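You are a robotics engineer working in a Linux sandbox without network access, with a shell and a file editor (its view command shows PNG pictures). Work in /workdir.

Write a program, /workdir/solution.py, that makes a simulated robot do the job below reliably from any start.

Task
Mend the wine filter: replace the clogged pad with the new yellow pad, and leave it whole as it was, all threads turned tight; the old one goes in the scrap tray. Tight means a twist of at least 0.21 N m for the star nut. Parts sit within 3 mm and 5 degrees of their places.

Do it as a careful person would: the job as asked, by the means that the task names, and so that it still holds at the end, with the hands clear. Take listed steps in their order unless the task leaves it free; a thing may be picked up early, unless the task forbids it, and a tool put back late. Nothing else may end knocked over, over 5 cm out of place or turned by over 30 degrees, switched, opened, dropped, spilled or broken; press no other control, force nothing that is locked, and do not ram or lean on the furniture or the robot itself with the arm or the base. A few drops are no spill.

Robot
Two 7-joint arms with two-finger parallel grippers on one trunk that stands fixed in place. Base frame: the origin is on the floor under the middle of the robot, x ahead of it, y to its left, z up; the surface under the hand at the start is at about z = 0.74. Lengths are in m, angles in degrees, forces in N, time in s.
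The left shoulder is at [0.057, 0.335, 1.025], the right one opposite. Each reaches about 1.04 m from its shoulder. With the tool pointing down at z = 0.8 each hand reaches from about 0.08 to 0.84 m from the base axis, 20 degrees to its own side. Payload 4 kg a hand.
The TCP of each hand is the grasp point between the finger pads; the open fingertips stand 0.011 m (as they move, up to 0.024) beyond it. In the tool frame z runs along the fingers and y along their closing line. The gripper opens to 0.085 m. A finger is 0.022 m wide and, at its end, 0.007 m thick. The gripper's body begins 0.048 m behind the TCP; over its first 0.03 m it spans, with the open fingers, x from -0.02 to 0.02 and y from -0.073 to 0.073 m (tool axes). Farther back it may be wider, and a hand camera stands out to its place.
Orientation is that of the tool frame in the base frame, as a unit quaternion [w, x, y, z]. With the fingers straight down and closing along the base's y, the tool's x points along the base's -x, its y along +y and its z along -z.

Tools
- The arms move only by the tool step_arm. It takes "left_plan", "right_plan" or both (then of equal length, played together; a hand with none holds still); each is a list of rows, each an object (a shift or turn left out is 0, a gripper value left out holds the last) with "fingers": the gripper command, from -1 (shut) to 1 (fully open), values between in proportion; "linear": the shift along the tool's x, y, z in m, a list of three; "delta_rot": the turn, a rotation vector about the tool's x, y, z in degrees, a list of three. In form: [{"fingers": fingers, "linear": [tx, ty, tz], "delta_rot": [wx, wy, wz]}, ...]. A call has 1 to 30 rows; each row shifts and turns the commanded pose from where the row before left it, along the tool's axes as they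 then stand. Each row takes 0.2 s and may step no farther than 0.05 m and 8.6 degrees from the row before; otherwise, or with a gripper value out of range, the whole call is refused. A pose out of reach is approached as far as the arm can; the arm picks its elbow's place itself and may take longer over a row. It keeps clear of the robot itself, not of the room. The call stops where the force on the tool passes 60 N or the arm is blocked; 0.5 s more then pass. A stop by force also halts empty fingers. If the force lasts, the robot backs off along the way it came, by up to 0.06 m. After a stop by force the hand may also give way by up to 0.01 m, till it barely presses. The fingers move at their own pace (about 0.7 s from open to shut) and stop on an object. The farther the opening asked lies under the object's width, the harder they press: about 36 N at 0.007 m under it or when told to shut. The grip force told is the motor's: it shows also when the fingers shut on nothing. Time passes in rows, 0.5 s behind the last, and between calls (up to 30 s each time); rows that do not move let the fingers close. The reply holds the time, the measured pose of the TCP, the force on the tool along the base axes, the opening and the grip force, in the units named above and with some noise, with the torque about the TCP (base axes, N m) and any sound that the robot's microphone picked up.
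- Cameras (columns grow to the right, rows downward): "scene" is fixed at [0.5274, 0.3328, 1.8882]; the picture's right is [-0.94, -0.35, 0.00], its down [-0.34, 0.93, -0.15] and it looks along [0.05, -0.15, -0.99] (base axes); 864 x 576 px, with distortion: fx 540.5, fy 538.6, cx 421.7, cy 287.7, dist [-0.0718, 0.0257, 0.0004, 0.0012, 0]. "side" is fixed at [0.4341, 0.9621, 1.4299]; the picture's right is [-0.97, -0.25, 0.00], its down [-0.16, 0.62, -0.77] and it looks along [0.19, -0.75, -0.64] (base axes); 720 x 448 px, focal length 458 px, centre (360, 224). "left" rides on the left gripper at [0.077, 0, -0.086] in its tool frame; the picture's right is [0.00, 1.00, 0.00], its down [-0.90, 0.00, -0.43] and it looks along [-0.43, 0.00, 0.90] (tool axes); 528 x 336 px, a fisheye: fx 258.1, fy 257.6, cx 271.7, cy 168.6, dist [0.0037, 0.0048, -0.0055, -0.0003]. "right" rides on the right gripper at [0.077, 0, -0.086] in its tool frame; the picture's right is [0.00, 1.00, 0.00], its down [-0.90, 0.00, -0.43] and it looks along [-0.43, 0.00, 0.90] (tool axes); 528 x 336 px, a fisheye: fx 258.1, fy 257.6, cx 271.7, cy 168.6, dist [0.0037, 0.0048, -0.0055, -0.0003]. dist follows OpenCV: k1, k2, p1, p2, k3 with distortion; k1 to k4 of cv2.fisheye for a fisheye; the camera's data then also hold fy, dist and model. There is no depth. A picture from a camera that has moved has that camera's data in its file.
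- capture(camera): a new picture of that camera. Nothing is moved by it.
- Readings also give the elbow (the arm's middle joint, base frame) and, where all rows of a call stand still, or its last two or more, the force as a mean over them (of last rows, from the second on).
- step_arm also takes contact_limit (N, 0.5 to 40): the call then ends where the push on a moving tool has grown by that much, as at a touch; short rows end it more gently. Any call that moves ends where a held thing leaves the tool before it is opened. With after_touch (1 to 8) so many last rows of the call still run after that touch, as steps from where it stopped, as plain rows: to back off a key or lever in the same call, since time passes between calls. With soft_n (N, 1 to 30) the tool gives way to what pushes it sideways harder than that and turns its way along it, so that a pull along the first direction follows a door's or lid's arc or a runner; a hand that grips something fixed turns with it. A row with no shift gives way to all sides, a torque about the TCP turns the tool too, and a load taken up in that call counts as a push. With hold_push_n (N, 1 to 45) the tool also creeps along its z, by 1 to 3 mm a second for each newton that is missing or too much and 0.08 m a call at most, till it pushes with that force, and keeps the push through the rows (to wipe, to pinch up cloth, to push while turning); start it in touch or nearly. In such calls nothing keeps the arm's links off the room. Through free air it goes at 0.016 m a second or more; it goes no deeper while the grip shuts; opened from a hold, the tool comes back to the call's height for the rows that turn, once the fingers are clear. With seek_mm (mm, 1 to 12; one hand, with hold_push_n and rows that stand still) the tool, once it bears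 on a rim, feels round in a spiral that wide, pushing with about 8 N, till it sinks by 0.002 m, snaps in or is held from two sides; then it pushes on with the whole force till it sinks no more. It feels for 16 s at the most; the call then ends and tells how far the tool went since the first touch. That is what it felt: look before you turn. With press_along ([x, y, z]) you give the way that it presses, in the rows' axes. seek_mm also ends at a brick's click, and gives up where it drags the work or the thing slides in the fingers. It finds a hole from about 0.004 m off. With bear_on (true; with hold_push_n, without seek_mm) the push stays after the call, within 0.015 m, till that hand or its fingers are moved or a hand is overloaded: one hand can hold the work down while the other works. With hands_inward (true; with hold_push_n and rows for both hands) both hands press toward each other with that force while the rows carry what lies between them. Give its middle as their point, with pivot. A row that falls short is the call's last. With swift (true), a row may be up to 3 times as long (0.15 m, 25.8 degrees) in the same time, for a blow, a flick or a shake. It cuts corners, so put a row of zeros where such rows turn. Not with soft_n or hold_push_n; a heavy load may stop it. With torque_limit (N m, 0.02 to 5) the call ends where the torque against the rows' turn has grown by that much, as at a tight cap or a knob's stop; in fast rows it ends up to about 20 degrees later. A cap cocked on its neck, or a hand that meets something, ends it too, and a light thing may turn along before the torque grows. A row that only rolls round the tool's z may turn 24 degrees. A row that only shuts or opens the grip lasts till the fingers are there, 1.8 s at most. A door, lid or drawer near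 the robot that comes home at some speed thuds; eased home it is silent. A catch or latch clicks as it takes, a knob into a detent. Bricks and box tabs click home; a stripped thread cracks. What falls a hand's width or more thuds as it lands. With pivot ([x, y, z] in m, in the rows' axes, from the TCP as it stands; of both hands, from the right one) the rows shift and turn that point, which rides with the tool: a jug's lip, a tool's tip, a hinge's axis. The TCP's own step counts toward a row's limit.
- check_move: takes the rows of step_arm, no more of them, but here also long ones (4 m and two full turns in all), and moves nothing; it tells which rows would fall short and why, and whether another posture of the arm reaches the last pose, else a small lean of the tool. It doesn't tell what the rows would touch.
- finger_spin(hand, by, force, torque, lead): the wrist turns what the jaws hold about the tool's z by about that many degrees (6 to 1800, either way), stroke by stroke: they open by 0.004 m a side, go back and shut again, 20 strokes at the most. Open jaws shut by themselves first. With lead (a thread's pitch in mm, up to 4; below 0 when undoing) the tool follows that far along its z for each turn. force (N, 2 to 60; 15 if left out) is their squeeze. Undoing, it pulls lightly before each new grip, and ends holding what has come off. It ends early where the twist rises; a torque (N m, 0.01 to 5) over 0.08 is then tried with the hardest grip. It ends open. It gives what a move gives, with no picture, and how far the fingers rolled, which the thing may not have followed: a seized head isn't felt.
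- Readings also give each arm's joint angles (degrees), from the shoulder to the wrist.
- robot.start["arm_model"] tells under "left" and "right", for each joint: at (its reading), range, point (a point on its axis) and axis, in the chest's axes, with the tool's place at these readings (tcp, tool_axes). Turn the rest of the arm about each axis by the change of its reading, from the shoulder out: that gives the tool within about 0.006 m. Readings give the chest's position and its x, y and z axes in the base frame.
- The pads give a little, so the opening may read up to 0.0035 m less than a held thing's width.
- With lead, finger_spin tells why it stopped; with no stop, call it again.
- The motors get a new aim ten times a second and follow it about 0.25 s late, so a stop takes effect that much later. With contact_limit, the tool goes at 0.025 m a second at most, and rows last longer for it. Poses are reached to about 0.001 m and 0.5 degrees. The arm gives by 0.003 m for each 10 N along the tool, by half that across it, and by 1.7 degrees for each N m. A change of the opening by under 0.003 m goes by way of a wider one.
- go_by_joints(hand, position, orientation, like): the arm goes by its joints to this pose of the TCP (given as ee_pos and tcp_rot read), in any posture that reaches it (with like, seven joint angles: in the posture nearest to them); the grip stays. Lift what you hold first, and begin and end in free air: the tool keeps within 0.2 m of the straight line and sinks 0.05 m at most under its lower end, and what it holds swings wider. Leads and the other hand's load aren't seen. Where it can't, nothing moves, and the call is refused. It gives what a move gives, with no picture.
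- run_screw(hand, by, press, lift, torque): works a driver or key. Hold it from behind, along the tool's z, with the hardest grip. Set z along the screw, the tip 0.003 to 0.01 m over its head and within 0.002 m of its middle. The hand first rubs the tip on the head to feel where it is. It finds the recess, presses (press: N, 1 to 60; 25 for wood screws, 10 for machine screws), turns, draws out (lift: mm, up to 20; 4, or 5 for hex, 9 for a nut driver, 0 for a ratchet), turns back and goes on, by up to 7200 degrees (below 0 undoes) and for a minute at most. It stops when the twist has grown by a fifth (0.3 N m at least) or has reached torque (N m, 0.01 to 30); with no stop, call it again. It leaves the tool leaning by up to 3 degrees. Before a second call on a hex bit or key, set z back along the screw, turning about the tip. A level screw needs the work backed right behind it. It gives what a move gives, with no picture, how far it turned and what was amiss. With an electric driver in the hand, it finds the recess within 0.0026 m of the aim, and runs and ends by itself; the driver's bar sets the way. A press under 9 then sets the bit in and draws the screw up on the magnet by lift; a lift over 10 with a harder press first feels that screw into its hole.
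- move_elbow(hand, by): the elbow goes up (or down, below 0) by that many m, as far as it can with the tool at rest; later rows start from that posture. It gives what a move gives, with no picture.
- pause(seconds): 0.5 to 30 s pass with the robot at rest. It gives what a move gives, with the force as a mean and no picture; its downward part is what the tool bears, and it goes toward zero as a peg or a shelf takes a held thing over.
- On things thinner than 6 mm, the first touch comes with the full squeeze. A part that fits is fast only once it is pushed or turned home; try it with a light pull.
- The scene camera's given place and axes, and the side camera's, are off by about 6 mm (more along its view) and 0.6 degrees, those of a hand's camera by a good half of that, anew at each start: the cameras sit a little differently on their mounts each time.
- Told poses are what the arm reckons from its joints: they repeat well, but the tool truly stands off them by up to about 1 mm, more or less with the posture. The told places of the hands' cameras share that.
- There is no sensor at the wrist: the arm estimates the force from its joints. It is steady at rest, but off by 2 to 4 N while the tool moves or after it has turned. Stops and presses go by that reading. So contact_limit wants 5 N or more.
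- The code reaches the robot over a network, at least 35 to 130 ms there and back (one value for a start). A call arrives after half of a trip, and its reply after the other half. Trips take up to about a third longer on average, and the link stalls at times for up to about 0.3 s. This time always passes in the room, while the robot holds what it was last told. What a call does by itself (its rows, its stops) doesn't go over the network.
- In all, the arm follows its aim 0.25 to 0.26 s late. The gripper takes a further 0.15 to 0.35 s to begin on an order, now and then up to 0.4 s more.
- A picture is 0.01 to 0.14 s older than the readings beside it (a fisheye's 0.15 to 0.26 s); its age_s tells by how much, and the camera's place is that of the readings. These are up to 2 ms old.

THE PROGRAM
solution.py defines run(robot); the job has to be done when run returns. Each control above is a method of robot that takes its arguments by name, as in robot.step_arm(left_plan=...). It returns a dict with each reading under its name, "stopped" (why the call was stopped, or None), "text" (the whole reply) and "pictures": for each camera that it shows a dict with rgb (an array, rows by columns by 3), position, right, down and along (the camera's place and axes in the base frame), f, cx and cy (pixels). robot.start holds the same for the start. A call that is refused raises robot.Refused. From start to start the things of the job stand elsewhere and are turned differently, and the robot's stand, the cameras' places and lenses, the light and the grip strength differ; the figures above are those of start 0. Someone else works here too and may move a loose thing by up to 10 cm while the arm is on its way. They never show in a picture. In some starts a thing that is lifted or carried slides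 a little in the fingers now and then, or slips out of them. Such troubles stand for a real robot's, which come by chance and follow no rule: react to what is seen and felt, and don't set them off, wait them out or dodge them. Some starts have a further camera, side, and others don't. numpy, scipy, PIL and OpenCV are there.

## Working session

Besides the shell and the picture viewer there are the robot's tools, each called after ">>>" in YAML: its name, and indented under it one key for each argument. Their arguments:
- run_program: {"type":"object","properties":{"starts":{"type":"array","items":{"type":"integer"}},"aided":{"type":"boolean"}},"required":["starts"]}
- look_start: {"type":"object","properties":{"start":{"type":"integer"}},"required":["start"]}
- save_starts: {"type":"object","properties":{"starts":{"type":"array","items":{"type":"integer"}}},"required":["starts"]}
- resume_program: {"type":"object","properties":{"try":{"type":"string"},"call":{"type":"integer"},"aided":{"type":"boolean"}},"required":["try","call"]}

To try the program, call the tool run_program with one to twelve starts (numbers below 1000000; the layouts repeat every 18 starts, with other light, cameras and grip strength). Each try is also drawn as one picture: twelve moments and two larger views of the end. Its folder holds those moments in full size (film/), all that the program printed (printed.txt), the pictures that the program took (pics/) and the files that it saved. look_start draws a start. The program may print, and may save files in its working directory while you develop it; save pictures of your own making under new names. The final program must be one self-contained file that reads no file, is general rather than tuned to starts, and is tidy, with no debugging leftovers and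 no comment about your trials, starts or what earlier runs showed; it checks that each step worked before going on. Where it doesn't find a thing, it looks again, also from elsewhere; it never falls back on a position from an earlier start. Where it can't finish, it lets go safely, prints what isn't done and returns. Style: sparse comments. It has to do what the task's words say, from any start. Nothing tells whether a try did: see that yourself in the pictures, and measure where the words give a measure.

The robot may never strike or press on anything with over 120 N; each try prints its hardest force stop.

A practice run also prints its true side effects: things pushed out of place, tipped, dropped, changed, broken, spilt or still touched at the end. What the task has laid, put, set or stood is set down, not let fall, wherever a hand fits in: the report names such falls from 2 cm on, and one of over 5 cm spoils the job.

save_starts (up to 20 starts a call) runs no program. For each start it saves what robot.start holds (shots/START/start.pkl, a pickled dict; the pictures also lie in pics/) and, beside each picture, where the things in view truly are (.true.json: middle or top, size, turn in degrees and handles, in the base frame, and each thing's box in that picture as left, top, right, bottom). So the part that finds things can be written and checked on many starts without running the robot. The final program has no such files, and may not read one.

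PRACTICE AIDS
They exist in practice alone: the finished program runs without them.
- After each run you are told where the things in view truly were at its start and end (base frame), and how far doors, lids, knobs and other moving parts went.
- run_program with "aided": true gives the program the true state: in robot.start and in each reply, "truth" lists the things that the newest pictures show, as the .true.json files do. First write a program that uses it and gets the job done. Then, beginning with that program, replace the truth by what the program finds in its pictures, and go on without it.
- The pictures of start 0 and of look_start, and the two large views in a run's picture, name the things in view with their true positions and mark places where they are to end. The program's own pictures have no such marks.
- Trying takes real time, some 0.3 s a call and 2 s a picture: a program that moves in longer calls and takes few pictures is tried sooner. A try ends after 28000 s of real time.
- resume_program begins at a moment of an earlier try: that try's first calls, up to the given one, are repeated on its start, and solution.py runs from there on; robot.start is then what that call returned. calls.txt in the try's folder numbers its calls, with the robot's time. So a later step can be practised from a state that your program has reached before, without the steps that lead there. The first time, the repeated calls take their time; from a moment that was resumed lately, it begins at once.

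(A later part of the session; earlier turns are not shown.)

```bash
cd /workdir && sed -n '/STAGE 3/,$p' runs/020_start17/log.txt | cut -c1-180 | head -75; echo; sed -n '/STAGE 6/,$p' runs/020_start11/log.txt | cut -c1-180 | head -50; grep -A4 "#312 " runs/020_start15/log.txt | cut -c1-180
```

```text
STAGE 3 take off the head at call 121
  #122 move<travel<pick t306/572 (551.3 132.8 927.0|166.79 t0.3) j7 -53 F[ 0.2 -0.2 -0.2] T0.04 w41.2/0  
  #123 rest<look<pick<put_aside t307/573 (551.1 132.5 926.9|166.67 t0.0) j7 -53 F[ 0.   0.7 -0.6] T0.05 w41.2/0  
  #124 capture
    spot filter head (526.9 137.8 796.0|76.81 t0.0) n100 sh1.00 exp (527.4 138.1 796.0|76.74 t0.0) [([0.527, 0.137, 0.832], -103.0, 0)]
  #125 move<travel<take t308/578 (526.0 137.8 886.3|166.67 t0.1) j7 -59 F[-0.8  0.8  0.8] T0.05 w44.4/0  
  #126 move<settle<take t309/578 (526.1 137.6 886.6|166.67 t0.1) j7 -59 F[-0.2  0.7 -0.6] T0.07 w44.4/0  
  #127 move<settle<take t310/579 (527.6 137.9 886.8|166.67 t0.0) j7 -58 F[ 0.8  1.2 -1.1] T0.02 w44.4/0  
  #128 move<lower<take t313/581 (527.3 137.6 841.2|166.67 t0.0) j7 -60 F[-0.2 -2.2  1.2] T0.08 w44.4/0  
  #129 grip<take<pick t314/586 (527.2 137.5 841.6|166.67 t0.1) j7 -60 F[-0.4 -2.3  1.4] T0.03 w29.9/40  
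  #130 move<take<pick t316/588 (527.0 137.8 877.7|166.67 t0.1) j7 -59 F[-1.2 -2.2 -4.3] T-0.09 w29.9/41  
  #131 rest<look<take<pick t317/589 (526.9 137.9 877.3|166.67 t0.1) j7 -59 F[-1.3 -2.5 -4.5] T-0.12 w29.9/41  
  #132 capture
    refit filter head [-0.48  0.46  0.96  0.37  0.01 -0.08] n77 sh0.92  (527.0 138.4 832.0|76.66 t0.2) [([0.527, 0.137, 0.868], -103.0, 0)]
  #133 move<travel<set_down t319/593 (456.1 34.4 876.8|173.00 t0.2) j7 -80 F[ 0.5 -0.4 -5.5] T-0.06 w29.9/41  ['left hand out of reach, approached as far as the arm can: row 4 (row
  #134 move<travel<set_down t320/595 (456.4 34.7 876.7|173.00 t0.2) j7 -82 F[-0.9 -1.1 -3.6] T0.01 w29.9/41  ['left hand out of reach, approached as far as the arm can: row 1 (row 
  #135 rest<look<set_down<put_aside t321/596 (456.5 34.8 876.9|173.00 t0.2) j7 -82 F[-0.9 -0.9 -3.8] T0.01 w29.9/41  
  #136 capture
    refit filter head [-1.04  0.1   1.69 -0.12 -0.19  0.02] n77 sh0.92  (456.7 34.4 832.0|83.09 t0.4) [([0.456, 0.034, 0.867], -97.0, 0)]
  #137 move<set_down<put_aside t322/600 (456.8 33.4 876.1|173.23 t0.5) j7 -81 F[-0.1 -2.4 -4.5] T0.06 w29.9/41  ['left hand out of reach, approached as far as the arm can: row 1 (r
  #138 move<lower<set_down t323/601 (456.6 33.1 876.0|173.23 t0.5) j7 -81 F[ 0.2  0.5 -4.7] T-0.01 w29.9/41  ['left hand out of reach, approached as far as the arm can: row 1 (row 
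  #139 grip<release<set_down t324/604 (456.7 32.7 875.6|173.93 t0.5) j7 -82 F[ 0.1  0.5 -0.8] T0.04 w43.2/0  
  #140 slide<release<set_down t326/606 (456.3 33.4 921.0|173.93 t0.5) j7 -80 F[0.7 0.2 0.3] T-0.03 w43.2/0  
STAGE 4 take off the white pad at call 140
  #141 move<travel<locate t329/611 (610.5 478.8 958.9|83.84 t0.2) j7 69 F[ 1.1 -0.1  0.2] T0.00 w43.2/0  
  #142 rest<look<locate<park_white_pad t330/614 (610.5 478.5 958.8|84.00 t0.2) j7 69 F[0.8 0.4 0.3] T-0.03 w43.2/0  
  #143 capture
    spot pad board (610.4 447.3 740.0|83.37 t0.0) n83 sh0.95 exp (610.4 447.8 740.0|83.32 t0.0) [([0.61, 0.446, 0.751], -97.0, 0)]
  #144 move<travel<locate t331/618 (610.5 478.5 958.8|84.00 t0.2) j7 69 F[0.8 0.4 0.6] T-0.03 w43.2/0  
  #145 rest<look<locate<park_white_pad t332/619 (610.5 478.5 958.8|84.00 t0.2) j7 69 F[0.6 0.2 0.5] T-0.01 w43.2/0  
  #146 capture
    spot yellow pad (535.4 455.7 762.0|83.37 t0.0) n136 sh1.00 exp (536.6 457.2 762.0|83.35 t0.0) [([0.536, 0.455, 0.764], -97.0, 0)]
  #147 move<travel<pick t335/625 (544.8 216.1 896.5|77.02 t0.1) j7 38 F[-0.1 -0.7 -0.4] T0.03 w43.2/0  
  #148 rest<look<pick<put_aside t336/626 (544.8 217.3 896.9|77.09 t0.2) j7 38 F[0.9 0.5 0.9] T0.09 w43.2/0  
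  #149 capture
    spot white pad False exp (527.4 138.1 792.0|76.74 t0.0) [([0.527, 0.136, 0.81], -102.0, 10)]
  #150 move<travel<locate t337/631 (526.4 138.5 949.3|77.09 t0.2) j7 33 F[ 0.5  1.1 -0.8] T-0.18 w43.2/0  
  #151 rest<look<locate<pick t338/632 (526.5 138.9 948.8|77.09 t0.2) j7 33 F[ 0.4  1.3 -0.3] T-0.15 w43.2/0  
  #152 capture
    spot filter base (527.6 138.1 740.0|76.71 t0.0) n92 sh0.81 exp (527.4 138.1 740.0|76.74 t0.0) [([0.514, 0.14, 0.78], -103.0, 0)]
  #153 move<travel<pick t340/637 (544.9 216.9 896.5|77.09 t0.5) j7 38 F[ 1.1  1.  -0.5] T0.07 w43.2/0  
  #154 rest<look<pick<put_aside t341/639 (544.9 217.0 896.6|77.09 t0.2) j7 38 F[ 2.1  0.3 -0.3] T0.07 w43.2/0  
  #155 capture
    spot white pad False exp (527.6 138.1 792.0|76.71 t0.0) [([0.527, 0.136, 0.81], -102.0, 10)]
  #156 move<travel<locate t342/644 (526.9 138.4 949.4|77.09 t0.2) j7 33 F[1.  0.8 0.3] T-0.06 w43.2/0  
  #157 rest<look<locate<pick t343/645 (527.0 138.5 948.9|77.09 t0.3) j7 33 F[0.6 1.  0.3] T-0.05 w43.2/0  
  #158 capture
    spot filter base (527.8 138.2 740.0|76.72 t0.0) n92 sh0.81 exp (527.6 138.1 740.0|76.71 t0.0) [([0.514, 0.14, 0.78], -103.0, 0)]
  #159 move<travel<pick t345/650 (545.2 217.9 896.1|77.09 t0.5) j7 38 F[ 0.1  0.9 -0.4] T0.02 w43.2/0  
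  #160 rest<look<pick<put_aside t346/651 (545.2 217.6 896.6|77.09 t0.2) j7 38 F[ 0.4  0.5 -1. ] T-0.02 w43.2/0  
  #161 capture
    spot white pad False exp (527.8 138.2 792.0|76.72 t0.0) [([0.527, 0.136, 0.81], -102.0, 10)]
  #162 move<travel<locate t347/655 (527.0 138.2 948.8|77.09 t0.2) j7 33 F[0.  2.3 0.2] T0.02 w43.2/0  
  #163 rest<look<locate<pick t348/659 (527.1 138.3 948.9|77.09 t0.2) j7 33 F[-0.4  0.9 -0.4] T-0.02 w43.2/0  
  #164 capture
    spot filter base (527.6 138.1 740.0|76.72 t0.0) n91 sh0.80 exp (527.8 138.2 740.0|76.72 t0.0) [([0.514, 0.14, 0.78], -103.0, 0)]
  #165 move<travel<pick t350/664 (545.1 217.5 897.0|77.09 t0.5) j7 38 F[-0.7  0.5  0.4] T-0.07 w43.2/0  
  #166 rest<look<pick<put_aside t351/666 (545.1 217.4 897.3|77.09 t0.2) j7 38 F[-0.1  0.4 -0.1] T-0.07 w43.2/0  
  #167 capture
    spot white pad False exp (527.6 138.1 792.0|76.72 t0.0) [([0.527, 0.136, 0.81], -102.0, 10)]
  #168 move<travel<locate t353/670 (526.8 139.1 948.9|77.09 t0.3) j7 33 F[-0.5  1.2  0. ] T0.09 w43.2/0  
  #169 rest<look<locate<pick t354/671 (526.8 139.0 948.9|77.09 t0.2) j7 33 F[-0.1  0.4  1.3] T0.08 w43.2/0  
  #170 capture
    spot filter base (527.4 138.2 740.0|76.69 t0.0) n93 sh0.82 exp (527.6 138.1 740.0|76.72 t0.0) [([0.514, 0.14, 0.78], -103.0, 0)]
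  #171 move<travel<pick t355/675 (544.0 217.0 897.0|77.09 t0.5) j7 38 F[0.8 0.  0.2] T-0.01 w43.2/0  
  #172 rest<look<pick<put_aside t356/677 (544.4 217.8 897.1|77.09 t0.3) j7 38 F[ 1.5 -0.1 -0.4] T-0.02 w43.2/0  
  #173 capture
    spot white pad False exp (527.4 138.2 792.0|76.69 t0.0) [([0.527, 0.136, 0.81], -102.0, 10)]
  #174 move<travel<locate t358/683 (526.6 139.2 949.1|77.09 t0.2) j7 33 F[0.8 0.3 0.9] T-0.01 w43.2/0  
  #175 rest<look<locate<pick t359/684 (526.6 138.7 949.2|77.09 t0.3) j7 33 F[-0.7  0.2  0.8] T0.06 w43.2/0  
  #176 capture
    spot filter base (527.6 138.1 740.0|76.74 t0.0) n91 sh0.80 exp (527.4 138.2 740.0|76.69 t0.0) [([0.514, 0.14, 0.78], -103.0, 0)]
Traceback (most recent call last):
  File "solution.py", line 1436, in run
    try: job.carry_out(step)

STAGE 6 put the clogged pad in the scrap tray at call 177
  #178 move<travel<pick t380/763 (705.1 228.9 882.2|64.84 t0.1) j7 79 F[0.  1.  0.4] T-0.21 w55.6/0  
  #179 rest<look<pick<put_aside t382/764 (705.0 228.5 882.5|64.84 t0.1) j7 79 F[-0.2  1.1  0.2] T-0.20 w55.6/0  
  #180 capture
    spot clogged pad (675.4 163.1 776.0|64.54 t0.0) n93 sh1.00 exp (675.2 163.8 776.0|64.75 t0.0) [([0.676, 0.163, 0.778], -115.0, 0)]
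  #181 move<travel<take t383/768 (717.3 250.0 827.2|64.68 t0.0) j7 81 F[-1.2 -0.1  1. ] T-0.12 w42.4/0  
  #182 move<settle<take t383/769 (717.3 250.2 827.5|64.84 t0.1) j7 80 F[-1.2  0.   0.8] T-0.13 w42.4/0  
  #183 move<lower<take t385/772 (717.4 250.6 796.8|64.84 t0.2) j7 80 F[3.5 0.7 0.1] T0.19 w42.4/0  
  #184 grip<take<pick t387/775 (717.5 250.6 797.0|64.42 t0.1) j7 80 F[ 3.   0.1 -0.1] T0.17 w28.0/40  
  #185 move<take<pick t389/779 (717.3 249.7 853.6|64.42 t0.1) j7 82 F[ 3.3  0.4 -1.9] T-0.06 w28.0/41  
  #186 rest<look<take<pick t390/783 (717.1 250.3 853.3|64.42 t0.1) j7 82 F[ 3.4  0.1 -1.5] T-0.02 w28.0/41  
  #187 capture
    refit clogged pad [ 0.2  -0.26  0.91  0.13 -0.47 -0.12] n59 sh1.00  (675.2 162.8 832.5|64.33 t0.6) [([0.675, 0.163, 0.834], -116.0, 0)]
  #188 move<travel<locate t394/793 (483.1 141.5 979.8|-179.77 t0.3) j7 -65 F[ 1.6  0.8 -1.1] T0.13 w28.0/41  
  #189 rest<look<locate<goal t395/795 (483.5 141.2 980.3|180.00 t0.3) j7 -64 F[-0.3  0.8 -0.3] T0.18 w28.0/41  
  #190 capture
    refit clogged pad [ 0.29 -0.54  1.09  0.69 -0.23  0.13] n59 sh1.00  (580.6 141.1 959.6|-179.81 t0.9) [([0.58, 0.141, 0.961], 0.0, 0)]
    spot scrap tray (531.4 -149.6 740.0|86.08 t0.0) n64 sh1.00 exp (533.6 -128.2 740.0|86.08 t0.0) [([0.531, -0.149, 0.751], -94.0, 0)]
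  #191 move<travel<locate t396/799 (481.5 120.6 980.0|-179.77 t0.3) j7 -66 F[0.  0.6 0.4] T0.09 w28.0/41  
  #192 rest<look<locate<goal t397/801 (481.2 120.3 980.0|-179.89 t0.2) j7 -66 F[-0.2  0.9 -0.1] T0.10 w28.0/41  
  #193 capture
    refit clogged pad [ 0.3  -0.55  1.03  0.68 -0.26  0.12] n57 sh0.97  (578.4 120.4 959.6|-179.72 t0.6) [([0.578, 0.12, 0.961], 0.0, 0)]
    spot scrap tray (531.4 -149.6 740.0|86.07 t0.0) n69 sh0.99 exp (531.4 -149.6 740.0|86.08 t0.0) [([0.531, -0.149, 0.751], -94.0, 0)]
  #194 move<travel<set_down t399/807 (507.2 43.5 924.7|138.53 t0.5) j7 -36 F[-2.3 -0.2 -2.2] T0.22 w28.0/41  ['left hand out of reach, approached as far as the arm can: row 6 (row 
  #195 move<travel<set_down t400/809 (509.0 42.9 923.6|138.06 t0.4) j7 -35 F[-1.5 -0.1 -1.4] T0.18 w28.0/41  ['left hand out of reach, approached as far as the arm can: row 1 (row 
  #196 rest<look<set_down<put_aside t401/811 (509.0 43.0 923.8|138.06 t0.4) j7 -35 F[-1.3 -0.4 -1.5] T0.18 w28.0/40  
  #197 capture
    refit clogged pad [ 0.34 -0.36  0.86  0.23 -0.38 -0.02] n59 sh1.00  (581.0 -21.9 903.4|138.09 t0.4) [([0.581, -0.022, 0.905], -42.0, 0)]
  #198 move<set_down<put_aside t402/816 (509.8 42.1 921.3|137.18 t0.5) j7 -34 F[-0.8 -0.4 -1.5] T0.12 w28.0/41  ['left hand out of reach, approached as far as the arm can: row 1 (r
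  #199 move<lower<set_down t402/818 (510.7 40.5 916.6|135.80 t0.7) j7 -31 F[ 0.7 -1.1  0.2] T0.01 w28.0/41  ['left hand out of reach, approached as far as the arm can: row 2 (row 2
  #200 move<lower<set_down t404/820 (511.5 38.7 911.5|133.95 t1.1) j7 -32 F[-0.6  0.7 -0.8] T0.04 w28.0/41  ['left hand out of reach, approached as far as the arm can: row 2 (row 2
  #201 move<lower<set_down t405/824 (514.2 37.0 905.5|132.36 t1.3) j7 -28 F[-0.2  1.7  0.4] T0.04 w28.0/40  ['left hand out of reach, approached as far as the arm can: row 3 (row 3
  #202 grip<release<set_down t406/826 (514.2 36.9 905.5|132.36 t1.3) j7 -28 F[0.4 1.8 0.3] T0.00 w41.6/0  
  #203 slide<release<set_down t407/828 (515.7 38.6 950.7|132.72 t1.6) j7 -26 F[0.  0.9 0. ] T-0.15 w41.6/0  
  #204 move<travel<sightings t408/829 (515.7 38.7 950.2|132.83 t1.6) j7 -26 F[0.2 0.7 0.1] T-0.09 w41.6/0  ['left hand out of reach, approached as far as the arm can: row 1 (row 1:
  #205 move<travel<sightings t409/830 (515.7 38.7 950.3|132.83 t1.6) j7 -26 F[0.4 0.6 0.4] T-0.08 w41.6/0  ['left hand out of reach, approached as far as the arm can: row 1 (row 1:
  #206 rest<look<sightings<survey t410/831 (515.7 38.7 950.3|132.83 t1.6) j7 -26 F[0.4 0.4 0.5] T-0.08 w41.6/0  
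  #207 capture
    spot clogged pad (582.6 -30.0 762.0|133.98 t0.0) n89 sh0.98 exp False [([0.582, -0.03, 0.764], -46.0, 0)]
  #208 move<travel<locate t414/842 (531.7 241.7 980.8|-179.89 t0.1) j7 -53 F[ 0.6  0.6 -0.1] T-0.08 w41.6/0  
  #209 rest<look<locate<scrap_clogged_pad t415/843 (531.6 241.0 980.9|180.00 t0.4) j7 -53 F[-0.6  0.2  0.2] T-0.11 w41.6/0  
  #210 capture
    spot clogged pad (582.4 -31.8 762.0|134.23 t0.0) n130 sh0.98 exp (582.6 -30.0 762.0|133.98 t0.0) [([0.582, -0.03, 0.764], -46.0, 0)]
  #211 move<travel<locate t418/850 (480.2 120.8 980.4|180.00 t0.6) j7 -68 F[ 0.2  2.  -0.3] T-0.02 w41.6/0  
  #212 rest<look<locate<scrap_clogged_pad t419/852 (480.1 121.0 980.3|180.00 t0.4) j7 -68 F[-0.3  2.1  0.5] T-0.03 w41.6/0  
  #213 capture
    spot scrap tray (531.4 -149.6 740.0|86.09 t0.0) n63 sh0.73 exp (531.4 -149.6 740.0|86.07 t0.0) [([0.531, -0.149, 0.751], -94.0, 0)]
  #214 move<travel<locate t421/858 (519.4 43.8 894.9|144.94 t0.2) j7 -41 F[-1.   1.5  1.5] T-0.01 w41.6/0  ['left hand out of reach, approached as far as the arm can: row 5 (row 5:
  #215 move<travel<locate t422/859 (520.2 43.4 894.2|144.98 t0.3) j7 -42 F[-2.1  2.1 -0.6] T-0.08 w41.6/0  ['left hand out of reach, approached as far as the arm can: row 1 (row 1:
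  #216 rest<look<locate<pick t423/860 (520.2 43.5 894.1|144.98 t0.3) j7 -42 F[-1.4  1.9 -0.3] T-0.08 w41.6/0  
  #312 move<travel<seated t520/1028 (650.5 211.1 924.5|169.45 t0.3) j7 6 F[1.2 0.6 0.6] T0.00 w43.0/0  
  #313 rest<look<seated<seated t521/1029 (650.1 211.2 924.1|169.45 t0.3) j7 6 F[1.3 0.5 0.9] T0.04 w43.0/0  
  #314 capture
    seated filter head False [([0.627, 0.215, 0.832], -101.0, 0)]
  #315 move<travel<sightings t523/1032 (628.1 215.8 988.7|169.45 t0.3) j7 6 F[1.2 1.  0.2] T-0.01 w43.0/0  
```

```bash
cd /workdir && wc -l dev/vis.py dev/task.py dev/harness.py && cat dev/task.py
```

```text
  459 dev/vis.py
  905 dev/task.py
   74 dev/harness.py
 1438 total


# ---------------------------------------------------------------- the hand

class Trouble(Exception):
    """The job cannot go on."""


class Slipped(Exception):
    """The held part has left its place in the fingers."""


def tool_at(x, y, z, heading):
    return flat(x, y, z, heading) @ DOWN


def raised(pose, height):
    return shift(z=height) @ pose


def levelled(pose, z):
    return flat(*pose[:2, 3], z, yaw_of(pose))


def heading_of(tool):
    """The tool's yaw, counted within the range that the wrist turns through."""
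    return (yaw_of(tool @ DOWN) + 20) % 360 - 20


def stretch(tool):
    """How far the wrist stands from the shoulder."""
    return np.linalg.norm(place(tool, [0, 0, -HAND_LENGTH]) - SHOULDER)


def gap(a, b):
    return np.linalg.norm(a[:2, 3] - b[:2, 3])


def hand_points(opening):
    """Points on the fingers, the gripper's body, the wrist and the camera, in the tool's axes."""
    inner, tip = opening / 2, fingertip(opening)
    levels = [(0.011, inner + 0.007, tip), (0.011, inner + 0.009, tip - 0.018), (0.016, inner + 0.03, tip - 0.04),
              (0.02, 0.073, -0.048), (0.045, 0.045, -0.1), (0.05, 0.05, -0.15), (0.055, 0.055, -0.21)]
    points = [(a * x, b * y, z) for x, y, z in levels for a in (-1, 0, 1) for b in (-1, 1)]
    points += [(a * x, 0, z) for x, _, z in levels[3:] for a in (-1, 1)]
    return np.array(points + [(x, y, z) for x, z in ((0.06, -0.093), (0.095, -0.077), (0.11, -0.11)) for y in (-0.025, 0.025)])


class Hand:
    """One arm. `aim` is the commanded pose, `pose` the measured one."""

    def __init__(self, robot, side, reading):
        self.robot, self.side = robot, side
        self.note(reading)
        self.aim = self.pose

    def note(self, reply):
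        w, x, y, z = reply[f"{self.side}_tcp_rot"]
        self.pose = shift(*reply[f"{self.side}_ee_pos"])
        self.pose[:3, :3] = Rotation.from_quat([x, y, z, w]).as_matrix()
        self.opening = reply[f"{self.side}_grip_width"]
        self.force = np.array(reply[f"{self.side}_force"])
        self.wrist = reply[f"{self.side}_joint angles"][6]
        self.text = reply.get("text", "")
        self.stopped = reply.get("stopped") or ""

    def plan(self, steps):
        rows = [{"linear": [float(v) for v in s[:3]], "delta_rot": [float(v) for v in s[3:]]} for s in steps]
        return {f"{self.side}_plan": rows}

    def play(self, steps, opening=None, **options):
        """Run shifts and turns in the tool's axes. True if they ran to their end."""
        for first in range(0, len(steps), 30):
            plan, start = self.plan(steps[first:first + 30]), self.aim
            if opening is not None:
                plan[f"{self.side}_plan"][0]["fingers"] = 2 * opening / MAX_OPENING - 1
            self.note(self.robot.step_arm(**plan, **options))
            for step in steps[first:first + 30]:
                self.aim = self.aim @ nudge(step)
            if "row's line" in self.stopped:
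                way = self.aim[:3, 3] - start[:3, 3]
                self.aim = shift(*(way * (way @ (self.pose - self.aim)[:3, 3]) / (way @ way + 1e-12))) @ self.aim
            elif self.stopped or "out of reach" in self.text:
                self.aim = self.pose
            else:
                continue
            return False
        return True

    def route(self, waypoints, pace=0.04):
        here, steps = self.aim, []
        middle = 135 - self.wrist
        heading = middle + wrap(heading_of(here) - middle)
        for target in waypoints:
            goal = heading + wrap(heading_of(target) - heading)
            if abs(goal - heading) > 10:
                goal = heading_of(target)
            ends = [np.r_[pose[:3, 3], between(turn(z=yaw), pose @ DOWN)[3:], yaw]
                    for pose, yaw in ((here, heading), (target, goal))]
            change = ends[1] - ends[0]
            count = int(max(np.linalg.norm(change[:3]) / pace, np.abs(change[3:]).sum() / 8.4)) + 1
            for values in np.linspace(*ends, count + 1)[1:]:
                pose = flat(*values[:3], values[6]) @ turn(*values[3:6]) @ DOWN
                steps.append(between(here, pose))
                here = pose
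            heading = goal
        return steps

    def move(self, *waypoints, pace=0.04, **options):
        return self.play(self.route(waypoints, pace), **options)

    def settle(self, target, **options):
        """Move, then take up what the joints' friction has left over. True if the tool is there."""
        for _ in range(3):
            self.move(target, **options)
            options = {}
            error = between(target, self.pose)
            if np.linalg.norm(error[:2]) < 0.0007 and abs(error[2]) < 0.0015 and np.abs(error[3:]).max() < 0.4:
                break
            self.aim = self.aim @ nudge(0.6 * between(self.aim, self.pose))
        return np.linalg.norm(error[:3]) < 0.0025 and np.abs(error[3:]).max() < 1.5

    def lower(self, target, pace=0.005):
        """Go on until something is touched, trying twice as the force reading is rough. Returns the way left."""
        for limit in (6, 7, 8):
            before = self.pose
            done = self.move(target, pace=pace, contact_limit=limit)
            left = np.linalg.norm(between(self.pose, target)[:3])
            if done or left < 0.005 or np.linalg.norm(between(before, self.pose)[:3]) < 0.0015:
                break
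        return 0 if done else left

    def slide(self, depth, pace=0.02, **options):
        count = int(abs(depth) / pace) + 1
        return self.play([[0, 0, depth / count, 0, 0, 0]] * count, **options)

    def roll(self, angle, depth=0.0, about=(0, 0)):
        count = int(abs(angle) / 24) + 1
        step = shift(*about, depth / count) @ turn(z=angle / count) @ np.linalg.inv(shift(*about))
        return self.play([np.r_[step[:3, 3], 0, 0, angle / count]] * count)

    def grip(self, opening):
        self.play([np.zeros(6)], opening=opening)

    def rest(self):
        self.note(self.robot.pause(seconds=0.5))


# ---------------------------------------------------------------- the table and what is on it

PLAY, SLIDE = 0.014, 0.04
STATIONS = [(0.58, 0.15, 180), (0.6, 0.47, 180), (0.55, -0.13, 170), (0.43, -0.1, 170), (0.43, 0.2, 180),
            (0.43, 0.5, 180), (0.68, 0.3, 180), (0.45, 0.05, 90), (0.5, 0.35, 250)]


class Bench:
    """Knows where the things are, looks for them and moves them about."""

    def __init__(self, robot):
        self.robot = robot
        self.hand = Hand(robot, "left", robot.start)
        picture = robot.start["pictures"]["left"]
        self.on_tool = np.linalg.inv(self.hand.pose) @ camera_pose(picture)
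        self.mount = np.zeros(6)
        self.first_view = View(picture, self.on_tool, self.mount, self.hand.opening)
        self.where = {}
        self.stack = {CLOGGED, PLATE, WHITE, HEAD, *NUTS}
        self.held, self.in_hand, self.girth = None, None, 0
        self.doubt = 0  # how much lower than in_hand tells the held part may hang
        self.lost = None
        self.flats = dict.fromkeys(NUTS, 0)

    # -------- room

    @staticmethod
    def on_filter(part, base):
        return base @ shift(part.stud if part.small else 0, 0, part.seat)

    def things(self, but=()):
        poses = dict(self.where)
        if BASE in poses:
            poses.update({part: self.on_filter(part, poses[BASE]) for part in self.stack})
        return [(shape, pose) for shape, pose in poses.items() if shape is not self.held and shape not in but]

    def clearance(self, points, but=()):
        """The least distance of these points from any known thing, or from the back of the work area."""
        least = min(0.05, WORK_AREA[1, 0] - np.max(points[:, 0] - 0.4 * (points[:, 2] - TABLE)))
        for shape, pose in self.things(but):
            local = place(np.linalg.inv(pose), points)
            local[:, :2] = np.abs(local[:, :2])
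            for box in shape.boxes:
                beyond = local - box
                depth = np.minimum(beyond.max(axis=1), 0)
                least = min(least, np.min(np.linalg.norm(beyond.clip(0), axis=1) + depth))
        return least

    def support(self, pose, but):
        """The height of the surface under a small thing."""
        height = TABLE
        for shape, other in self.things(but):
            local = np.abs(place(np.linalg.inv(other), pose[:3, 3]))
            for x, y, top in shape.boxes[:1 if shape in (BOARD, TRAY, BASE) else 2]:
                if local[0] < x and local[1] < y and not shape.small:
                    height = max(height, other[2, 3] + (TRAY_FLOOR if shape is TRAY else top))
        return height

    def awkwardness(self, tool, heading=110, part=None, width=None):
        """How badly a tool pose suits the arm, and the fingers if they are to take a part there."""
        crowded = 0
        if part is not None:
            points = hand_points((width or part.width) + PLAY)[0 if part.small else 6:]
            crowded = max(0, 0.004 - self.clearance(place(tool, points), [part]))
        return (abs(heading_of(tool) - heading) / 4000 + 5 * max(0, stretch(tool) - REACH + 0.01)
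                + 20 * crowded + 0.2 * (abs(heading_of(tool) - 160) > 140))

    def facing(self, pose, hold, period=180, heading=110, part=None):
        """Of a symmetric thing's equal poses, the one that suits the arm best for this hold."""
        twins = [pose @ turn(z=angle) for angle in range(0, 360, period)]
        return min(twins, key=lambda twin: self.awkwardness(twin @ hold, heading, part))

    def free_spots(self, part, wish):
        """Bare places on the table for a part that lies like `wish`, the nearest first."""
        def box(shape, pose, margin):
            size = 2 * np.abs(shape.outline).max(axis=0) + 2 * margin
            return tuple(1000 * pose[:2, 3]), tuple(1000 * size), yaw_of(pose)

        taken = [box(shape, pose, 0.03 if shape.small or shape is BASE else 0.005) for shape, pose in self.things([part])]
        front = WORK_AREA[0, 0] + 0.04 + np.abs(place(turn(z=yaw_of(wish)), part.rim(0))[:, 0]).max()
        spots = [flat(x, y, TABLE, yaw_of(wish)) for x in np.arange(front, 0.64, 0.01) for y in np.arange(-0.2, 0.6, 0.01)]
        for spot in sorted(spots, key=lambda spot: gap(spot, wish)):
            mine = box(part, spot, 0.022)
            if not any(cv2.rotatedRectangleIntersection(mine, other)[0] for other in taken):
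                yield spot

    # -------- looking

    def look(self):
        """A picture from where the hand is. It also tells how the held part lies in the fingers."""
        self.hand.rest()
        self.check_grip()
        picture = self.robot.capture(camera="left")["pictures"]["left"]
        view = View(picture, self.on_tool, self.mount, self.hand.opening, self.first_view.table_tint)
        if self.held:
            self.refit(view)
            view = view.without([(self.held, view.tool @ self.in_hand)])
        return view

    def check_grip(self):
        hand, part = self.hand, self.held
        if part and hand.opening < self.girth - 0.0065:
            hand.grip(0)
            self.girth, self.doubt = hand.opening, SLIDE
            if hand.opening < 0.003:
                self.where[part] = levelled(hand.pose @ self.in_hand, TABLE)
                self.lost, self.held = part, None
            raise Slipped(f"the {part.name} has slipped")

    def refit(self, view):
        part, fits = self.held, []
        slides = (0, 0.005, 0.012, 0.02, 0.03, 0.04) if part is HEAD else (0, 0.005)
        spread = [0.0006, 0.0006, 0.003, 1, 1, 1] if part.small else [0.005, 0.005, 0.004, 3, 3, 3]
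        for swing, slide in itertools.product((0, 6, -6, 14, -14, 25, -25), slides):
            change = shift(z=0.015) @ turn(y=swing) @ shift(z=slide - 0.015)
            fits.append(Fit(part, view, view.tool @ change @ self.in_hand, spread))
            if fits[-1].good and fits[-1].share > 0.85:
                break
        fit = max(fits, key=lambda f: f.good * f.count * f.share)
        self.doubt = 0 if fit.good else SLIDE
        if fit.good:
            self.in_hand = np.linalg.inv(view.tool) @ fit.pose

    def sits_well(self):
        part = self.held
        error = between(part.hold, np.linalg.inv(self.in_hand))
        aside, swing = (0.003, 3) if part.small else (0.008, 5 if part is HEAD else 15)
        return (not self.doubt and np.abs(error[:2]).max() < aside and abs(error[2]) < 0.008
                and np.linalg.norm(error[3:5]) < swing)

    def fit(self, shape, view, guess, spread, **options):
        if shape is BASE:
            view = view.without([(part, self.on_filter(part, guess)) for part in self.stack])
        return Fit(shape, view, guess, spread, **options)

    def postures(self, shape, view, guess):
        """Fits of the ways in which a thing may have come to lie at about this place."""
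        lying = LYING if self.mount.any() else LEVEL
        if shape.small:
            spot = levelled(guess, self.support(guess, NUTS))
            ways = [turn(z=yaw) @ rest for rest, period in ((Nut.UPRIGHT, 60), (Nut.UPSIDE_DOWN, 60), (Nut.ON_SIDE, 360))
                    for yaw in range(0, period, 30)]
            return [Fit(shape, view, spot @ way, lying) for way in ways]
        if not isinstance(shape, Part):
            first = self.fit(shape, view, guess, lying, reaches=(14, 8, 5))
            return [self.fit(shape, view, first.pose, lying)]
        fits = [Fit(shape, view, guess, LOOSE, reaches=(12, 8, 5, 3, 2))]
        for x, y in ((0, 15), (0, -15), (15, 0), (-15, 0)) * int(fits[0].share < 0.8):
            fits.append(Fit(shape, view, guess @ turn(x, y), LOOSE, reaches=(12, 8, 5, 3, 2)))
        return fits

    def spot(self, shape, view, near=None, share=0):
        """The pose of a thing in a view, or None. It is sought where it last was, then all round."""
        fits = []
        if near is not None:
            loose = not shape.small and tilt_of(near) > 1
            fits.append(self.fit(shape, view, near, LOOSE if loose else LYING if self.mount.any() else LEVEL))
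            if fits[0].good and (fits[0].share > 0.8 or shape in self.stack) and shape is not self.lost:
                return fits[0].pose
            if shape in self.stack:
                return None
        height = view.pose[2, 3] - TABLE
        centre = place(view.pose, [0, 0, 0.9 * height])
        levels = (RAIL_TOP, 0, 0.05) if isinstance(shape, Part) and not shape.small else (0,)
        guesses = [guess for z in levels for guess in search(shape, view, shift(*centre[:2], TABLE + z), 0.1 + height,
                                                             count=6 if shape.small else 2)]
        guesses += [shift(*place(near, [0, 0, 0.013])[:2])] if shape.small and near is not None else []
        for guess in guesses:
            if self.plausible(shape, guess):
                fits += self.postures(shape, view, guess)
< truncated lines 324-563 >
...    self.pick(part, None if part is self.lost else side)
        self.set_down(goal())

    def park(self, part):
        def goal():
            here = self.hand.aim @ self.in_hand
            wish = flat(here[0, 3] - 0.03, here[1, 3], TABLE, yaw_of(here) if part.small else 90)
            for spot in self.free_spots(part, wish):
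                spot = self.facing(spot, part.hold, part.period, part=part)
                tool = spot @ part.hold
                if stretch(tool) < REACH - 0.02 and self.clearance(place(tool, hand_points(0.06)), [part]) > 0.012:
                    return spot
            raise Trouble(f"there is no room for the {part.name}")

        self.put_aside(part, goal)


# ---------------------------------------------------------------- the job

STROKE = 300
THREAD = 2175  # degrees from where a nut's thread takes to where the nut bears
NUT_OPEN, NUT_FIRM, NUT_LIGHT = 0.041, 0.02, 0.024
DITHER = 0.001 * np.array([(0, 0), (0, 0), (0, 1), (0, -1), (1, 0), (-1, 0), (0, 0)])


class Job(Bench):
    def get_ready(self):
        right = Hand(self.robot, "right", self.robot.start)
        right.move(tool_at(0.36, -0.52, 1.08, 0))
        self.hand.rest()
        self.take_stock([BASE])
        for _ in range(3):
            base = self.facing(levelled(self.locate(BASE, self.over_filter), TABLE), DOWN, heading=90)
            views = []
            for angle, height, x, y in ((0, 0.19, -0.03, 0.02), (-70, 0.175, -0.04, 0), (90, 0.175, -0.04, -0.02),
                                        (170, 0.19, -0.03, 0)):
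                self.travel(base @ flat(0, 0, height, angle) @ DOWN @ shift(x, y))
                views.append(self.look())
            fits = [self.fit(BASE, view, base, LEVEL) for view in views]
            if all(fit.share > 0.6 for fit in fits):
                mount, base, scatter = calibrate(views, [fit.pose for fit in fits])
                if scatter < 0.4:
                    self.mount, self.where[BASE] = mount, base
                    self.first_view.remount(mount)
                    self.take_stock([BOARD, YELLOW, TRAY])
                    return
        raise Trouble("the filter cannot be measured")

    def take_stock(self, shapes):
        for shape in shapes:
            pose = self.spot(shape, self.first_view)
            if pose is not None:
                self.where[shape] = pose

    def over_stud(self, nut, base, height, heading):
        return tool_at(*self.on_filter(nut, base)[:2, 3], TABLE + height, heading)

    def grasp_on_stud(self, nut, heading, squeeze, wind_up=False):
        """Close the fingers on the flats of a nut that is screwed on. Returns the filter's pose."""
        hand = self.hand
        level = nut.seat + nut.hold[2, 3]
        for _ in range(4):
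            base = self.locate(BASE, self.over_filter)
            square = heading + wrap(yaw_of(base) + self.flats[nut] - heading, 60)
            self.travel(self.over_stud(nut, base, level + 0.04, square), opening=0.045)
            if wind_up:
                square -= 60 * ((170 - hand.wrist) // 70)
                hand.roll(heading_of(hand.aim) - square)
            hand.settle(self.over_stud(nut, base, level + 0.03, square))
            if hand.lower(self.over_stud(nut, base, level, square)) < 0.004:
                hand.settle(self.over_stud(nut, base, level, square))
                hand.grip(squeeze)
                if hand.opening > nut.width - 0.002:
                    return base
                hand.grip(0.045)
            hand.slide(-0.04)
        raise Trouble(f"the fingers do not get round the {nut.name}")

    def unscrew(self, nut):
        hand = self.hand
        self.grasp_on_stud(nut, 80, NUT_FIRM, wind_up=True)
        level = nut.seat + nut.hold[2, 3]
        for turned in range(STROKE, 13 * STROKE, STROKE):
            rise = PITCH * STROKE / 360 * (turned < THREAD + STROKE)
            hand.roll(-STROKE, -rise)
            level += rise
            if turned > THREAD and self.pulls_off():
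                break
            hand.grip(NUT_OPEN)
            hand.roll(STROKE, hand.pose[2, 3] - TABLE - level)
            hand.grip(NUT_FIRM)
        else:
            raise Trouble(f"the {nut.name} does not come off")
        self.held, self.in_hand, self.girth = nut, np.linalg.inv(nut.hold), nut.width
        self.stack.discard(nut)
        hand.slide(-0.008, pace=0.006)
        self.look()

    def pulls_off(self):
        """Pull lightly on the nut in the fingers. If its thread holds it, go back."""
        hand, start = self.hand, self.hand.pose
        hand.slide(-0.01, pace=0.001, contact_limit=7)
        if hand.pose[2, 3] - start[2, 3] > 0.005:
            return True
        hand.move(raised(hand.aim, start[2, 3] - hand.aim[2, 3]))
        return False

    def take_nut_off(self, nut):
        if nut in self.stack:
            self.unscrew(nut)
        self.park(nut)

    def park_white_pad(self):
        """The free pair of rails on the board holds a pad so that its ears are easy to take."""
        def stand(board):
            return self.facing(board, DOWN, heading=90) @ shift(0.03, 0, 0.22) @ DOWN

        if self.held is WHITE and self.doubt:
            return self.park(WHITE)
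        board = self.locate(BOARD, stand)
        yellow = self.locate(YELLOW, lambda _: stand(board))
        rails = max((board @ shift(0, side * 0.06, RAIL_TOP) for side in (1, -1)), key=lambda pose: gap(pose, yellow))
        rails = self.facing(rails, WHITE.hold)
        if stretch(rails @ WHITE.hold) > REACH or abs(between(rails, yellow)[1]) < 0.108:
            return self.park(WHITE)
        self.put_aside(WHITE, lambda: rails, side=rails)

    def scrap_clogged_pad(self):
        def stand(tray):
            return tool_at(tray[0, 3] - 0.05, tray[1, 3] + 0.27, TABLE + 0.24, 180)

        def goal():
            tray = self.facing(self.locate(TRAY, stand), CLOGGED.hold)
            spots = [tray @ shift(x, y, TRAY_FLOOR) for x in (0, 0.008) for y in (0, -0.01, 0.01)]
            return min(spots, key=lambda spot: max(REACH - 0.01, stretch(spot @ CLOGGED.hold)))

        if TRAY not in self.where:
            self.locate(TRAY, stand)
        for _ in range(3):
            self.put_aside(CLOGGED, goal)
            pad = self.locate(CLOGGED, stand)
            rim = place(np.linalg.inv(self.locate(TRAY, stand)) @ pad, CLOGGED.rim(0))
            if np.all(np.abs(rim) < TRAY.boxes[0]):
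                return
        raise Trouble("the clogged pad does not go into the tray")

    def bring(self, part, stand):
        """Carry a part to the filter and measure that. A part that has slid is first laid down and taken anew."""
        for last_try in (False, False, True):
            if self.held is not part:
                self.pick(part)
            if last_try or self.sits_well():
                base = self.locate(BASE, stand)
                if last_try or self.sits_well():
                    return base
            self.park(part)

    def fit_on_studs(self, part):
        hand = self.hand

        def tool_for(base, height):
            pose = self.facing(base, part.hold, heading=heading_of(hand.aim))
            return pose @ shift(z=height) @ np.linalg.inv(self.in_hand)

        def stand(base):
            """The held part hides what is right under it."""
            tool = tool_for(base, STUD_TOP + 0.015)
            if part is HEAD:
                return tool @ shift(x=-0.01)
            return min((tool @ shift(0.02, y) for y in (0.085, -0.085)), key=stretch)

        for offset in DITHER:
            base = self.bring(part, stand) @ shift(*offset)
            self.travel(tool_for(base, STUD_TOP + 0.013))
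            hand.settle(tool_for(base, STUD_TOP + 0.004))
            hand.move(raised(hand.aim, -0.013), pace=0.003, contact_limit=7)
            self.look()
            pose = hand.pose @ self.in_hand
            holes = [[STUD_X, 0, 0], [-STUD_X, 0, 0]]
            on_studs = np.abs(np.abs(place(np.linalg.inv(base) @ pose, holes)[:, :2]) - [STUD_X, 0]).max() < 0.005
            if not on_studs or place(pose, holes)[:, 2].max() > TABLE + STUD_TOP - 0.004:
                hand.move(raised(hand.aim, 0.025), pace=0.008)
                continue
            hand.lower(raised(hand.aim, TABLE + part.seat - 0.002 - pose[2, 3]))
            self.release()
            if self.seated(part):
                return
        raise Trouble(f"the {part.name} does not go onto the studs")

    def seated(self, part):
        self.travel(raised(self.hand.aim, 0.04) @ shift(x=0.025))
        view = self.look()
        self.stack.add(part)
        base = self.fit(BASE, view, self.where[BASE], LYING)
        if base.good:
            self.where[BASE] = base.pose
        seat = self.on_filter(part, self.where[BASE])
        fit = Fit(part, view, seat, LOOSE)
        error = np.abs(between(seat, fit.pose))
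        if fit.good and error[:2].max() < 0.004 and error[2] < 0.005 and error[3:].max() < 3:
            return True
        self.stack.discard(part)
        self.lost = part
        return False

    def start_thread(self, nut):
        """Set a nut on its stud and give it a first stroke, until the thread holds it. Returns the filter's pose."""
        hand = self.hand

        def tool_for(height, heading):
            return self.over_stud(nut, shift(*offset) @ base, height, heading) @ shift(*-self.in_hand[:3, 3])

        for offset in DITHER:
            base = self.bring(nut, self.over_filter)
            self.travel(tool_for(STUD_TOP + 0.012, 250))
            hand.roll(-160 - hand.wrist)
            self.look()
            heading = heading_of(hand.aim)
            hand.settle(tool_for(STUD_TOP + 0.004, heading))
            hand.lower(tool_for(STUD_TOP - 0.007, heading), pace=0.002)
            self.check_grip()
            if (hand.pose @ self.in_hand)[2, 3] < TABLE + STUD_TOP - 0.001:
                hand.roll(STROKE, PITCH * STROKE / 360, about=self.in_hand[:2, 3])
                if not self.pulls_off():
                    self.held = None
                    self.stack.add(nut)
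                    return base
            hand.slide(-0.015)
        raise Trouble(f"the thread of the {nut.name} does not take")

    def screw_on(self, nut):
        """Run a nut down till it is about to bear."""
        hand = self.hand
        base = self.start_thread(nut)
        turned = STROKE
        while turned + 60 < THREAD:
            stroke = min(STROKE, (THREAD - turned) // 60 * 60)
            level = nut.seat + nut.hold[2, 3] + PITCH * (THREAD - turned) / 360
            hand.grip(NUT_OPEN)
            hand.move(self.over_stud(nut, base, level, heading_of(hand.aim)))
            hand.roll(-stroke)
            hand.grip(NUT_LIGHT)
            if hand.opening < nut.width - 0.002:
                raise Trouble(f"the {nut.name} has left its stud")
            hand.roll(stroke, PITCH * stroke / 360)
            turned += stroke
        self.leave_nut(nut, base)

    def leave_nut(self, nut, base, lag=0):
        self.flats[nut] = heading_of(self.hand.aim) + lag - yaw_of(base)
        self.hand.grip(0.045)
        self.hand.slide(-0.04)

    def tighten(self, nut):
        """Turn a nut until its corners prise the lightly shut fingers apart, which takes some 0.5 N m.

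        Returns how far the hand has turned, or None if the nut is still loose.
        """
        hand = self.hand
        base = self.grasp_on_stud(nut, 180, NUT_LIGHT)
        least = hand.opening
        for turned in range(6, 366, 6):
            hand.roll(6)
            least = min(least, hand.opening)
            if least < nut.width + 0.0015 and hand.opening > least + 0.0009:
                break
            if turned % 120 == 0:
                hand.grip(NUT_OPEN)
                hand.roll(-120)
                hand.grip(NUT_LIGHT)
        else:
            turned = None
        self.leave_nut(nut, base, lag=4)
        return turned

    def tighten_nuts(self):
        """In turn, until tightening one has left the other tight."""
        before = None
        for nut in NUTS[::-1] * 5:
            turned = self.tighten(nut)
            if before and turned and turned <= 18:
                return
            before = turned
        raise Trouble("the nuts do not get tight")

    def inspect(self):
        base = self.locate(BASE, self.over_filter)
        view = self.look()
        for part in (HEAD, *NUTS):
            seat = self.on_filter(part, base) @ turn(z=self.flats.get(part, 0))
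            fit = Fit(part, view, seat)
            if not fit.good or gap(fit.pose, seat) > 0.003:
                raise Trouble(f"the {part.name} is not seen in its place")

    def withdraw(self):
        """Lay down what is still held, and take the hand out of the way."""
        hand = self.hand
        if self.held:
            with contextlib.suppress(Trouble, Slipped):
                self.park(self.held)
        if self.held:
            hand.lower(raised(hand.aim, TABLE - hand.aim[2, 3]))
            self.held = None
        hand.grip(min(hand.opening + 0.013, MAX_OPENING))
        hand.move(raised(hand.aim, max(0, TABLE + 0.2 - hand.aim[2, 3])))
        self.travel(tool_at(0.45, 0.31, 1.08, heading_of(hand.aim)))

    def steps(self):
        return [
            ("measure the filter", self.get_ready),
            ("take off the first nut", lambda: self.take_nut_off(NUTS[0])),
            ("take off the second nut", lambda: self.take_nut_off(NUTS[1])),
            ("take off the head", lambda: self.park(HEAD)),
            ("take off the white pad", self.park_white_pad),
            ("take off the red plate", lambda: self.park(PLATE)),
            ("put the clogged pad in the scrap tray", self.scrap_clogged_pad),
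            ("fit the yellow pad", lambda: self.fit_on_studs(YELLOW)),
            ("fit the red plate", lambda: self.fit_on_studs(PLATE)),
            ("fit the white pad", lambda: self.fit_on_studs(WHITE)),
            ("fit the head", lambda: self.fit_on_studs(HEAD)),
            ("screw on the first nut", lambda: self.screw_on(NUTS[0])),
            ("screw on the second nut", lambda: self.screw_on(NUTS[1])),
            ("tighten the nuts", self.tighten_nuts),
            ("check the filter", self.inspect),
        ]

    def carry_out(self, step):
        for _ in range(8):
            try:
                if self.held:
                    self.look()
                return step()
            except Slipped as slip:
                print(f"Starting the step again: {slip}.")
        raise Trouble("the part keeps slipping")


def run(robot):
    job = Job(robot)
    steps = job.steps()
    try:
        while steps:
            job.carry_out(steps[0][1])
            del steps[0]
        print("The filter is mended.")
    except (Trouble, robot.Refused) as trouble:
        print(f"Stopped, as {trouble}. Not done: {'; '.join(name for name, _ in steps)}.")
    job.withdraw()
```

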